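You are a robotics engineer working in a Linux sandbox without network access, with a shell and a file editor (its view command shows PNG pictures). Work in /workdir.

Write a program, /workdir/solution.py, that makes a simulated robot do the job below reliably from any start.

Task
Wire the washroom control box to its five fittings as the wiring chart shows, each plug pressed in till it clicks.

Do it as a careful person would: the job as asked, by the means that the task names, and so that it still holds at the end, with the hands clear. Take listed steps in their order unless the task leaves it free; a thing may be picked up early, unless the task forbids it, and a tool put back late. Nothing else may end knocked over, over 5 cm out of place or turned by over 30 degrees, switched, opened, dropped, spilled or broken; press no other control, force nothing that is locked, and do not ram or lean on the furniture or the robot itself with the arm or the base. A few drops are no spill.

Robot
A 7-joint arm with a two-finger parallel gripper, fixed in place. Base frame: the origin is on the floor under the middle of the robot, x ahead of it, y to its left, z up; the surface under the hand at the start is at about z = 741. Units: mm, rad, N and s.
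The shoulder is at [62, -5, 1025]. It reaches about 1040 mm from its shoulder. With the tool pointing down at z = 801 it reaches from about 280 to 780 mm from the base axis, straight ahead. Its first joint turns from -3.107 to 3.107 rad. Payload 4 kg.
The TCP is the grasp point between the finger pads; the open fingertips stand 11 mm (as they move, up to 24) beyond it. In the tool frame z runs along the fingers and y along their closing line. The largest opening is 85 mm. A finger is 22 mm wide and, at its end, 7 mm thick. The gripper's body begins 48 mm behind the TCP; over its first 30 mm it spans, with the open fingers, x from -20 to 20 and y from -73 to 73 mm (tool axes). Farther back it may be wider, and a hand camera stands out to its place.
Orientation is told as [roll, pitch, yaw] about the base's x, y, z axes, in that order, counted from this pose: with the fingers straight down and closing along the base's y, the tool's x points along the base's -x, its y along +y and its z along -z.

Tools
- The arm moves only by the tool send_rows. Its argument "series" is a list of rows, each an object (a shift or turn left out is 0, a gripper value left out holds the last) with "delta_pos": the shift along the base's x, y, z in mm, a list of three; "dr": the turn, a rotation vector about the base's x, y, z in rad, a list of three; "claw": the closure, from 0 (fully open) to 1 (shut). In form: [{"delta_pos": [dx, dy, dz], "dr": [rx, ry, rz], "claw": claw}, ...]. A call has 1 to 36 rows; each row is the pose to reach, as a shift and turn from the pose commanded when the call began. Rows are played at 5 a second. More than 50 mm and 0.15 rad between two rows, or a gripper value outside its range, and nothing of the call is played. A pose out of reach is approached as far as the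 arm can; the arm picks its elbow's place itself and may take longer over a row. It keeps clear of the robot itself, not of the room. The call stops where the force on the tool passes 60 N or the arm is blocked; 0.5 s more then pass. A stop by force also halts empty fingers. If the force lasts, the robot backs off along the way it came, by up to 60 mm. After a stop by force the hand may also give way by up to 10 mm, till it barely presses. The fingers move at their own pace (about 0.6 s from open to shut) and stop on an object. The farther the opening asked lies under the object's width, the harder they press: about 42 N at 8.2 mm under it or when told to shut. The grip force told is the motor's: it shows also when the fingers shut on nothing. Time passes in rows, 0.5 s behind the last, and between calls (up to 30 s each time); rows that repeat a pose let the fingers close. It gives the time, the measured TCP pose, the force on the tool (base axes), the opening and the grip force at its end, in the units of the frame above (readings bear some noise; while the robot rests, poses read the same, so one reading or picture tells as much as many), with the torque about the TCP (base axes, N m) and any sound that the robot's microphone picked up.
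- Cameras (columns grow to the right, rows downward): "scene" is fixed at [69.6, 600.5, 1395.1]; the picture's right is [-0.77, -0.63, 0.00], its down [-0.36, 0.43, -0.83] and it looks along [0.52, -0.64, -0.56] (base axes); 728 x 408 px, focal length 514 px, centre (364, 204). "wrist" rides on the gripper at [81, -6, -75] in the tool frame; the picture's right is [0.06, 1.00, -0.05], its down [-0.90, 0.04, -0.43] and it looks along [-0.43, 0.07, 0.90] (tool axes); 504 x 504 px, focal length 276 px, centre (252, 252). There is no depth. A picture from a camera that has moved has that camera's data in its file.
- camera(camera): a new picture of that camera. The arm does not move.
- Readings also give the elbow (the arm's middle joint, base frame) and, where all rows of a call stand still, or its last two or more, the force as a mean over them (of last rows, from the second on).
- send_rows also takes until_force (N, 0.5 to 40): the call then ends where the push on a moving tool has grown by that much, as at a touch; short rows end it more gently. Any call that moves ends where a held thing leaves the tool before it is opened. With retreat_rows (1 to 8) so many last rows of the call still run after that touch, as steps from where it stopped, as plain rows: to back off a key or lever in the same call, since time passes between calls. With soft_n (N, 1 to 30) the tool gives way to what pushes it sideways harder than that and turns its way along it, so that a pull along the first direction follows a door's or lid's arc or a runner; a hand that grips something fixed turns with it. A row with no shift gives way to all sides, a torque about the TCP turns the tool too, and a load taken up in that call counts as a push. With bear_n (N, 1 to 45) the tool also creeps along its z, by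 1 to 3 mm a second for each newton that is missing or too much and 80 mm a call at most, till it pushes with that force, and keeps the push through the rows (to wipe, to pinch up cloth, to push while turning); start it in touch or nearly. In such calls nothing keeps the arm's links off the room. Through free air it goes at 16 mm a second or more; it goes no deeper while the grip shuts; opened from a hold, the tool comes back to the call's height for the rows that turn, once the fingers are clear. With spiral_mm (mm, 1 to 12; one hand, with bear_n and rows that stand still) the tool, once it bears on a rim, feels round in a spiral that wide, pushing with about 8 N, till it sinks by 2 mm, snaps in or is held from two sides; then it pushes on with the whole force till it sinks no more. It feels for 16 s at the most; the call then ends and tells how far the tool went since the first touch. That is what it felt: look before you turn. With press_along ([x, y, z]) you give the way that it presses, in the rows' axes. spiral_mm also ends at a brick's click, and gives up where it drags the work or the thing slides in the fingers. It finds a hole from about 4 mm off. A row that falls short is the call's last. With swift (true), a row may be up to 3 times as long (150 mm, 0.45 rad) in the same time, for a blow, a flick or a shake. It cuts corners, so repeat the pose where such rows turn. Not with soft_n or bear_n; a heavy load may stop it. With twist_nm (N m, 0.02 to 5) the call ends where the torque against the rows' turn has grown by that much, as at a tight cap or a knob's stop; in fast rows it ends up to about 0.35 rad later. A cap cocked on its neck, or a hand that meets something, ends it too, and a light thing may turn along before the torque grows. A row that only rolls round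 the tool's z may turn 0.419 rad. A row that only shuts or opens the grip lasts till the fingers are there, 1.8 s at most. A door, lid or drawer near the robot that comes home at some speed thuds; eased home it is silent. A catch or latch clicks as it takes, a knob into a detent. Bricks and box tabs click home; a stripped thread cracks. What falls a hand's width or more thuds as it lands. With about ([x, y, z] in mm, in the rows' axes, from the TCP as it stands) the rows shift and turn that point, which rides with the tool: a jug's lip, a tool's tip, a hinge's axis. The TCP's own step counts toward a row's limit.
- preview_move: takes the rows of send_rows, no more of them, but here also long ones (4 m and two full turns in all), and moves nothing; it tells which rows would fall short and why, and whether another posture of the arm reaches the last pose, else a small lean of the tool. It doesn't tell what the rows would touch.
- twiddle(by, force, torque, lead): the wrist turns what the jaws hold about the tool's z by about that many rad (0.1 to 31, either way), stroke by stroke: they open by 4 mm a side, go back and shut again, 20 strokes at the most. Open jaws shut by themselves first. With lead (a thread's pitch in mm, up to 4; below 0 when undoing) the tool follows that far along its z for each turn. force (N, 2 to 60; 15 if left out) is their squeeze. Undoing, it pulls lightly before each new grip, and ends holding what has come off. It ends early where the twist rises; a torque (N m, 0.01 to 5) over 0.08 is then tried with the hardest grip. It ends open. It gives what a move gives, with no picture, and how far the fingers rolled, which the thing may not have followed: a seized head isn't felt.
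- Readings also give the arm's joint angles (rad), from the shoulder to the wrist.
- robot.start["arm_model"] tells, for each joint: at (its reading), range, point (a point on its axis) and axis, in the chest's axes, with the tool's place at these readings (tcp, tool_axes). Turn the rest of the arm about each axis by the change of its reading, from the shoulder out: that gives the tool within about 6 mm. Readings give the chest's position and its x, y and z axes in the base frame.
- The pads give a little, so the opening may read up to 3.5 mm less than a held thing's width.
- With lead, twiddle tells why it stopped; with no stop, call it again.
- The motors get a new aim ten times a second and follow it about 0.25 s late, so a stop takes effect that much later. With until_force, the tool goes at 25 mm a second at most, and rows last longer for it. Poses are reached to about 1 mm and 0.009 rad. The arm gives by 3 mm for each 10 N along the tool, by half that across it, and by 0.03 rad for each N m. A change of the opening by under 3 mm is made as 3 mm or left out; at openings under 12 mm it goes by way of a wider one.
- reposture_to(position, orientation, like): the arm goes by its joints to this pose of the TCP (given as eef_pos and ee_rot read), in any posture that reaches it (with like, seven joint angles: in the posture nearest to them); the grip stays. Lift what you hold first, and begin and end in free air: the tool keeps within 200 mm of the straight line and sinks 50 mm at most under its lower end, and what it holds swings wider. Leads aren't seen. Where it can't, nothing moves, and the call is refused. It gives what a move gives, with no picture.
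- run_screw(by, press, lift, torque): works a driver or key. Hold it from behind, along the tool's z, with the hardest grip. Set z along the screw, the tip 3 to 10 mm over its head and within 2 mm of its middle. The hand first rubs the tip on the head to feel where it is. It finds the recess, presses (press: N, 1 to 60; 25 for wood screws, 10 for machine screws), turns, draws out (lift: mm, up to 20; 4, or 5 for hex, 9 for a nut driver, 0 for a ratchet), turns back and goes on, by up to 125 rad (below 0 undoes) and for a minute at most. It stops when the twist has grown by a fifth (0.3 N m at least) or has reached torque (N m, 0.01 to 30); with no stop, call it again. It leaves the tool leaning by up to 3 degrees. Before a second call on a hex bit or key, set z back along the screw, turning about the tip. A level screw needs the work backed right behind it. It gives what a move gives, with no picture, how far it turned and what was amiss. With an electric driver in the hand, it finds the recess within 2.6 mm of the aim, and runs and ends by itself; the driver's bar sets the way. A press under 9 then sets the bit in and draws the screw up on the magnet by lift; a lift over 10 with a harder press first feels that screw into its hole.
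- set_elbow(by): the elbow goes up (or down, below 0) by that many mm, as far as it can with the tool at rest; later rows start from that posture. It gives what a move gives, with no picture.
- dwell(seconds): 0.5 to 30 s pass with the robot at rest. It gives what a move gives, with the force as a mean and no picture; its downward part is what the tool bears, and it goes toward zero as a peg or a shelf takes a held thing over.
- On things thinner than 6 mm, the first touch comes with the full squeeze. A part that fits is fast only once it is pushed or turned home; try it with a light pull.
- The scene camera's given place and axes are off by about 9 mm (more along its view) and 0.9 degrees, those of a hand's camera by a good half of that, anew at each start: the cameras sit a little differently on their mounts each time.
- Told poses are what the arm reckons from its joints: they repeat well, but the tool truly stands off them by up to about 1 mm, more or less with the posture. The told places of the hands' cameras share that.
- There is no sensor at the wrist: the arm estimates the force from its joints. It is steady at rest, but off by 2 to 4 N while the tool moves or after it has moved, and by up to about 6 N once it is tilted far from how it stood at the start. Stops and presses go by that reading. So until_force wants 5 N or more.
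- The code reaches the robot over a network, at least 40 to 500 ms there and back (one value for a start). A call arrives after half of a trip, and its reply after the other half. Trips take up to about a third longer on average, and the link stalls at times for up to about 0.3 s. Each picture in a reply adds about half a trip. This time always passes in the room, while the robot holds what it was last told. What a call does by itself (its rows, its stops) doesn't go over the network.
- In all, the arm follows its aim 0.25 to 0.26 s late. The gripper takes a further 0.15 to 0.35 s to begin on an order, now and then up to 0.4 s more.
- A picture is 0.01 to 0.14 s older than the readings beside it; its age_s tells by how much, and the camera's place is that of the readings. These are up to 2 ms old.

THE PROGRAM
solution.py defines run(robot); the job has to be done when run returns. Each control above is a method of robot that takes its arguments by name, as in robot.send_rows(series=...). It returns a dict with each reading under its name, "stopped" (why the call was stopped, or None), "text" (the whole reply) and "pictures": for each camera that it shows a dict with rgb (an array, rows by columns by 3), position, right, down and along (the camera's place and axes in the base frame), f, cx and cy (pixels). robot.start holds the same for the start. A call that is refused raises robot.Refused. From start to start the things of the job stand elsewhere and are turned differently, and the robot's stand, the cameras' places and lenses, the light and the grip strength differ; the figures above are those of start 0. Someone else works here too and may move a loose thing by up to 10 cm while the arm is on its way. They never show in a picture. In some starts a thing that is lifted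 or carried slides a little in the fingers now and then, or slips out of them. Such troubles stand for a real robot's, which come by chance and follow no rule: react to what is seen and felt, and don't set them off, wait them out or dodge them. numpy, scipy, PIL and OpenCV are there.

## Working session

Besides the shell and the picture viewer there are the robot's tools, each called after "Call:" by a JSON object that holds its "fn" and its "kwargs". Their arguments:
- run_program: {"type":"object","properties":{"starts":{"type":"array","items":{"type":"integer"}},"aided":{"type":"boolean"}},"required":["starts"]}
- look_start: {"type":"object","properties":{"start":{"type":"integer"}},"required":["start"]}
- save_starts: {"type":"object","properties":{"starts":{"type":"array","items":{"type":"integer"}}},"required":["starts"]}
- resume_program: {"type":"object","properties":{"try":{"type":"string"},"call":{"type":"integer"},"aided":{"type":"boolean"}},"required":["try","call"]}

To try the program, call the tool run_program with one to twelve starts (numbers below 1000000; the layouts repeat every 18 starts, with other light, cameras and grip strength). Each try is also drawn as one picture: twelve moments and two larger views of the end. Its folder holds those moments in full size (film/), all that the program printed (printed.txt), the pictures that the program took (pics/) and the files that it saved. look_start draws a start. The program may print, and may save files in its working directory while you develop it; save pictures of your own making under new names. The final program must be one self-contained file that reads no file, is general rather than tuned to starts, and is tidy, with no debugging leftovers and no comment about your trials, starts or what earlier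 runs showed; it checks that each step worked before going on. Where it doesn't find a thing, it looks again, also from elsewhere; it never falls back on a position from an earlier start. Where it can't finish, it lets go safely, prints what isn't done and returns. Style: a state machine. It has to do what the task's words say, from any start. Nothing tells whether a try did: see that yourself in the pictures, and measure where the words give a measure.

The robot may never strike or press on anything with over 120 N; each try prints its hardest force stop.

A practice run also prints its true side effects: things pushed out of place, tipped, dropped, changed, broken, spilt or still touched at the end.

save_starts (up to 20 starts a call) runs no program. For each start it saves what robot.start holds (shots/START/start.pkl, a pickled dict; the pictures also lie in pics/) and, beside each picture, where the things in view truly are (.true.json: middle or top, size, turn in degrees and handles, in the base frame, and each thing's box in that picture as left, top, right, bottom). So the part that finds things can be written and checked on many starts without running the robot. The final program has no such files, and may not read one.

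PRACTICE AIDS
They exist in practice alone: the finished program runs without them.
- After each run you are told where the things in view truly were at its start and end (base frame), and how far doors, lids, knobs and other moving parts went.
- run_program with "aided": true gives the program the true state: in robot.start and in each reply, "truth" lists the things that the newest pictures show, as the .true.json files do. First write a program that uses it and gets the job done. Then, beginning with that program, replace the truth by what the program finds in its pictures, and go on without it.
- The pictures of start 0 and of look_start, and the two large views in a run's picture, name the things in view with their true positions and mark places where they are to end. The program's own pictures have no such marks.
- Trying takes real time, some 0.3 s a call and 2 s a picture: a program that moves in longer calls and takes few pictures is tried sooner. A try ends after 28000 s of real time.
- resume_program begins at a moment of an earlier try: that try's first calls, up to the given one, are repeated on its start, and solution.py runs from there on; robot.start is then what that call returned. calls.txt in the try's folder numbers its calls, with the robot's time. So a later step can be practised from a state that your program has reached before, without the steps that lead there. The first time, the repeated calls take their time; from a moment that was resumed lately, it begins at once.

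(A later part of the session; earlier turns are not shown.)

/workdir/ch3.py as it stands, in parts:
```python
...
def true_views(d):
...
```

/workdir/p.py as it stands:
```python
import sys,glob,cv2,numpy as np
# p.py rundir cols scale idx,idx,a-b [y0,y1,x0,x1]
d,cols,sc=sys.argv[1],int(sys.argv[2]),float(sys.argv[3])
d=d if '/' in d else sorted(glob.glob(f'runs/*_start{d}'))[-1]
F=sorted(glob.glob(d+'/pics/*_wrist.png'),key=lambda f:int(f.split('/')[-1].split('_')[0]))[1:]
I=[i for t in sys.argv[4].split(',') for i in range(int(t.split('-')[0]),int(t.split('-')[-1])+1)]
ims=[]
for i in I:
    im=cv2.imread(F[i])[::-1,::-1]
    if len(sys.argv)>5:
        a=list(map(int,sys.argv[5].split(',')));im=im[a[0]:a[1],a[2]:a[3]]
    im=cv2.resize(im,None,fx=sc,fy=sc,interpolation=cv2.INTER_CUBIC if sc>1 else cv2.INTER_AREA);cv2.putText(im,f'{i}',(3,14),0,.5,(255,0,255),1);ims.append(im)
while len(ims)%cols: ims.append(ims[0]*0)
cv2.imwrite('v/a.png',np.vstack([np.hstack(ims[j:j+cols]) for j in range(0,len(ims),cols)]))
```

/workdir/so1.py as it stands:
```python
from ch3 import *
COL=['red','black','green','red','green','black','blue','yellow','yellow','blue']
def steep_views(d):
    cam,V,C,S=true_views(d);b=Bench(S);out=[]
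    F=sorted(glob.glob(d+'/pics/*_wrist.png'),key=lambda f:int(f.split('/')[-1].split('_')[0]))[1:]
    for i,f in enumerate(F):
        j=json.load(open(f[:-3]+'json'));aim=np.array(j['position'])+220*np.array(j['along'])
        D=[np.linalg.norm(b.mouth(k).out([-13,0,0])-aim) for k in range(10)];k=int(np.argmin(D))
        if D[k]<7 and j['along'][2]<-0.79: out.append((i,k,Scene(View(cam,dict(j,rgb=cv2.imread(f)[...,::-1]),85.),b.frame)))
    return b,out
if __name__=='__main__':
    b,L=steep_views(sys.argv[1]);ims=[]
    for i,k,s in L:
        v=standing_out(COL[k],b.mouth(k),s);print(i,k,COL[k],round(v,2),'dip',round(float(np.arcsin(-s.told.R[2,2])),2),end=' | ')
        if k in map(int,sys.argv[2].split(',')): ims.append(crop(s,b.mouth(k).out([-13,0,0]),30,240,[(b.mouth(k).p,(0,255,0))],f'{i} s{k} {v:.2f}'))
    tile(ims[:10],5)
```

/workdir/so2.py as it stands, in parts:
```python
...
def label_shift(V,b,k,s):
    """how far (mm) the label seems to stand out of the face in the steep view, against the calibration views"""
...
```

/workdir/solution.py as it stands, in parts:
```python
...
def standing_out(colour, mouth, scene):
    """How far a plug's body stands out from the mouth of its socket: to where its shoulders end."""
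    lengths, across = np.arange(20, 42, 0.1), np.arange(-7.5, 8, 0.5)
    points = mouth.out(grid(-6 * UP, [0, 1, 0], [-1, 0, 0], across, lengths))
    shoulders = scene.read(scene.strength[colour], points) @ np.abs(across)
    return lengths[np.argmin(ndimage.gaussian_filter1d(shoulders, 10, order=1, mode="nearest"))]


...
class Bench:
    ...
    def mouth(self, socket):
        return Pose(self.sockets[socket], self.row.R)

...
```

Call:
{"fn": "save_starts", "kwargs": {"starts": [287991,307990,327989,347988,367987,387986,407985,427984,447983,467984]}}

```text
shots/287991: start.pkl, pics/000_scene.true.json, pics/000_wrist.true.json
shots/307990: start.pkl, pics/000_scene.true.json, pics/000_wrist.true.json
shots/327989: start.pkl, pics/000_scene.true.json, pics/000_wrist.true.json
shots/347988: start.pkl, pics/000_scene.true.json, pics/000_wrist.true.json
shots/367987: start.pkl, pics/000_scene.true.json, pics/000_wrist.true.json
shots/387986: start.pkl, pics/000_scene.true.json, pics/000_wrist.true.json
shots/407985: start.pkl, pics/000_scene.true.json, pics/000_wrist.true.json
shots/427984: start.pkl, pics/000_scene.true.json, pics/000_wrist.true.json
shots/447983: start.pkl, pics/000_scene.true.json, pics/000_wrist.true.json
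shots/467984: start.pkl, pics/000_scene.true.json, pics/000_wrist.true.json
```

```bash
cd /workdir && cat > so3.py <<'E'
from so2 import *
def one(d):
    cam,V,C,S=true_views(d);b,L=steep_views(d);R={}
    for i,k,s in L: R[k]=s
    c=np.array([standing_out(COL[k],b.mouth(k),R[k])-label_shift(V,b,k,R[k]) if k in R else np.nan for k in range(10)])
    extra=[(a[0],e[0],COL[e[1]],e[1]) for a,e in zip([(17,0)]+L,L) if e[0]-a[0]>10]
    N=collections.Counter(k for _,k,_ in L)
    return f"{d[5:]} vs median {np.round(c-np.nanmedian(c),1)} looks {[N[k] for k in range(10)]} extra {extra}"
if __name__=='__main__':
    print('\n'.join(Pool(2).map(one,sorted(glob.glob(sys.argv[1])))))
E
sleep 3; python3 so3.py 'runs/041_*'; cmp solution.py final_v5.py && cmp solution.py runs/041_start467984/solution.py && echo same
```

```text
041_start147998 vs median [-0.2 -0.1 -0.2 -0.6 -0.6  0.1  0.7  0.7  0.3  0.3] looks [5, 4, 2, 2, 2, 2, 2, 2, 2, 2] extra []
041_start287991 vs median [ nan -0.4 -0.5  0.3 -0.2 -0.2  0.3  0.5  0.   0.1] looks [0, 2, 2, 2, 2, 2, 2, 2, 2, 2] extra [(33, 51, 'green', 2), (111, 122, 'black', 1)]
041_start307990 vs median [-0.1  0.  -0.2 -0.  -0.2  0.6  0.6  0.1  0.1 -0.2] looks [2, 2, 2, 2, 2, 2, 2, 2, 2, 2] extra []
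041_start327989 vs median [ 0.2  0.4 -0.2 -0.2 -0.1  0.4 -0.2 -0.   0.1  0. ] looks [2, 2, 2, 2, 2, 2, 2, 2, 2, 2] extra [(53, 71, 'black', 1)]
041_start347988 vs median [ 0.7 -0.  -0.2  0.1 -0.1 -0.1 -0.5  0.   0.2  0.1] looks [2, 2, 2, 2, 2, 2, 2, 2, 2, 2] extra [(23, 45, 'yellow', 7)]
041_start367987 vs median [ 0.1  0.1 -0.6  0.2 -0.3  0.5 -0.1  0.7 -0.1 -0.3] looks [2, 2, 2, 2, 2, 2, 2, 2, 2, 2] extra []
041_start387986 vs median [-0.   0.4 -0.   0.2  0.2  0.3 -0.4 -0.   0.  -0.4] looks [2, 2, 2, 2, 2, 2, 2, 2, 2, 2] extra []
041_start407985 vs median [-0.3  0.3 -0.5 -0.3 -0.4  0.3 -0.1  0.4  0.2  0.1] looks [2, 2, 2, 2, 2, 2, 2, 2, 2, 2] extra []
041_start427984 vs median [ nan  0.1 -0.8 -0.6 -0.5  0.1  0.   0.5  0.3 -0.1] looks [0, 2, 2, 2, 2, 2, 2, 2, 2, 2] extra [(62, 81, 'green', 4)]
041_start447983 vs median [-0.7  0.5 -0.8  0.2 -0.2  0.3  0.3  0.4 -0.3 -0.4] looks [4, 2, 2, 2, 2, 2, 2, 2, 2, 2] extra [(93, 119, 'blue', 6)]
041_start467984 vs median [ 0.5 -0.1 -0.4  0.1  0.1  0.5 -0.3 -0.   0.  -0.1] looks [2, 2, 2, 2, 2, 2, 2, 2, 2, 2] extra []
same
```

View /workdir/runs/041_start447983/film.png

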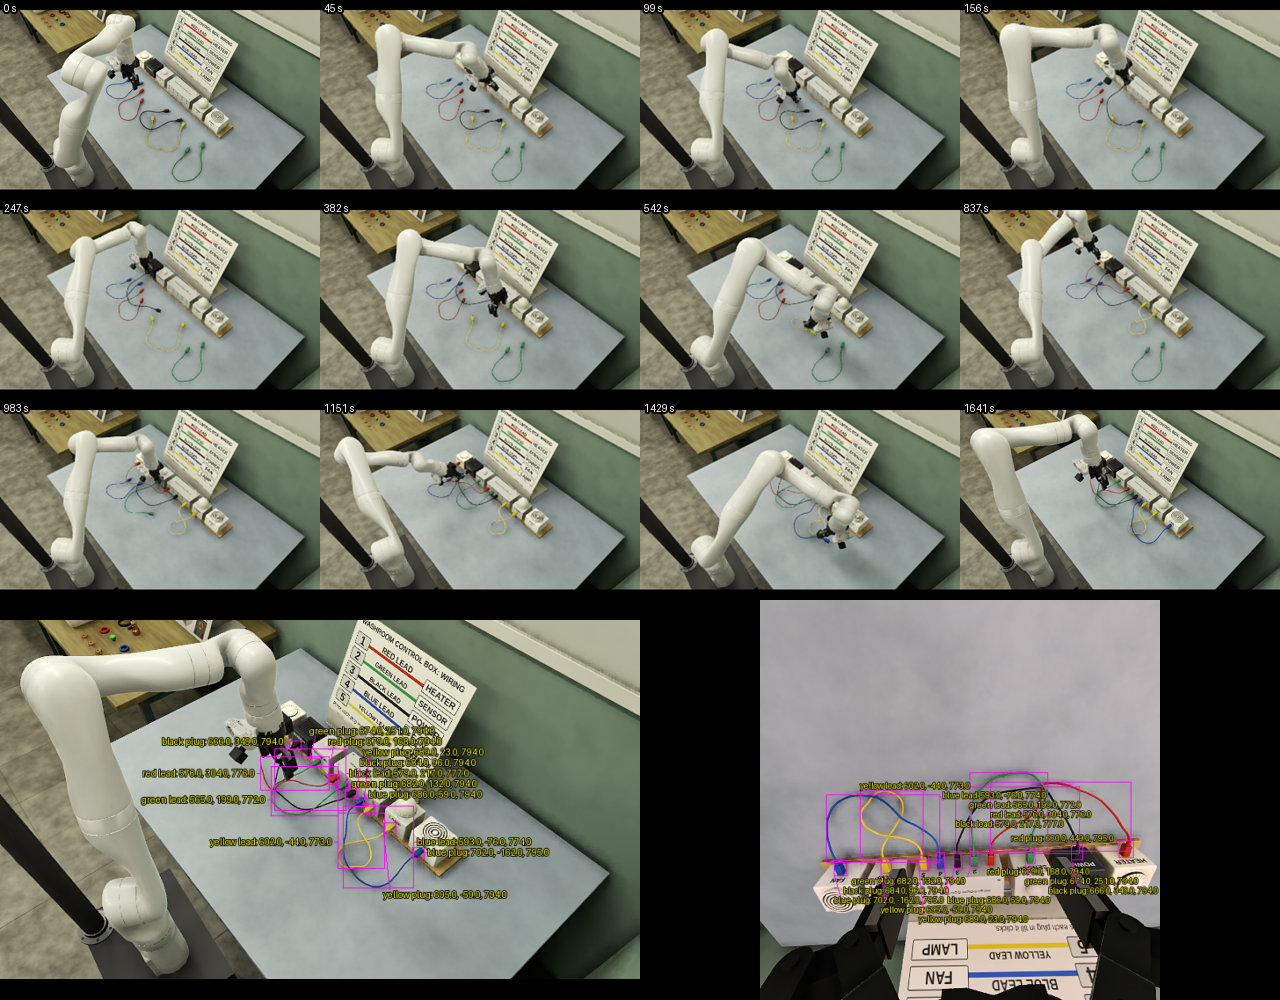

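```bash
cd /workdir && python3 p.py 347988 8 0.33 29-44 && cp v/a.png v/r1.png && python3 p.py 447983 8 0.33 99-118 && cp v/a.png v/r2.png && python3 p.py 287991 8 0.33 39,41-44,48-50 && cp v/a.png v/r3.png && python3 p.py 327989 8 0.33 59,61-64,68-70 && cp v/a.png v/r4.png && python3 p.py 427984 8 0.33 68,70-73,78-80 && cp v/a.png v/r5.png && python3 -c "
import cv2,numpy as np
cv2.imwrite('v/a.png',np.vstack([cv2.imread(f'v/r{i}.png') for i in range(1,6)]))"
```

```text
(no output)
```

View /workdir/v/a.png

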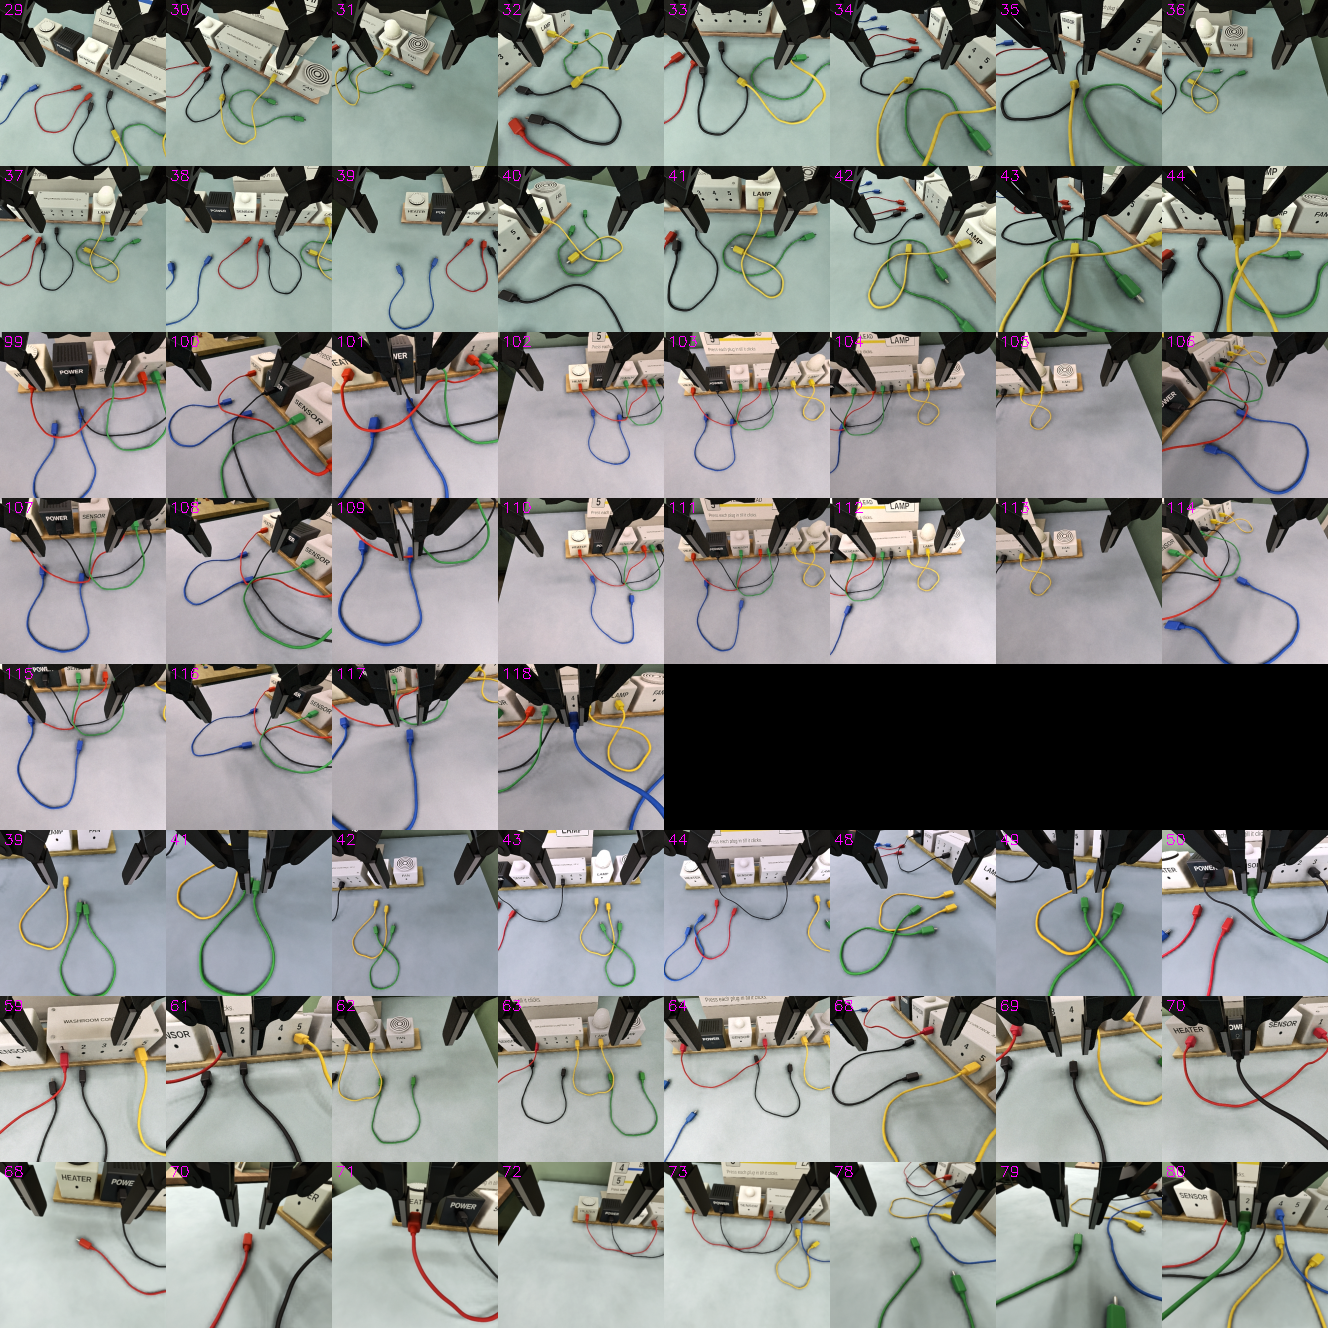

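```bash
cd /workdir && python3 so1.py runs/041_start447983 0 | tr '|' '\n' | grep " 0 red"; python3 so1.py runs/041_start147998 0 | tr '|' '\n' | grep -E " 0 red| 1 black"; cmp solution.py final_v5.py && echo final
```

```text
 73 0 red 25.9 dip 1.05 
 130 0 red 26.9 dip 1.05 
 137 0 red 25.8 dip 1.05 
 138 0 red 25.8 dip 1.05 
23 1 black 28.4 dip 1.14 
 113 0 red 28.6 dip 0.95 
 114 0 red 28.6 dip 0.95 
 121 0 red 28.4 dip 0.95 
 122 0 red 28.3 dip 0.95 
 124 1 black 28.3 dip 1.15 
 131 1 black 28.1 dip 1.15 
 132 0 red 28.6 dip 0.95 
 134 1 black 28.3 dip 1.15 
final
```

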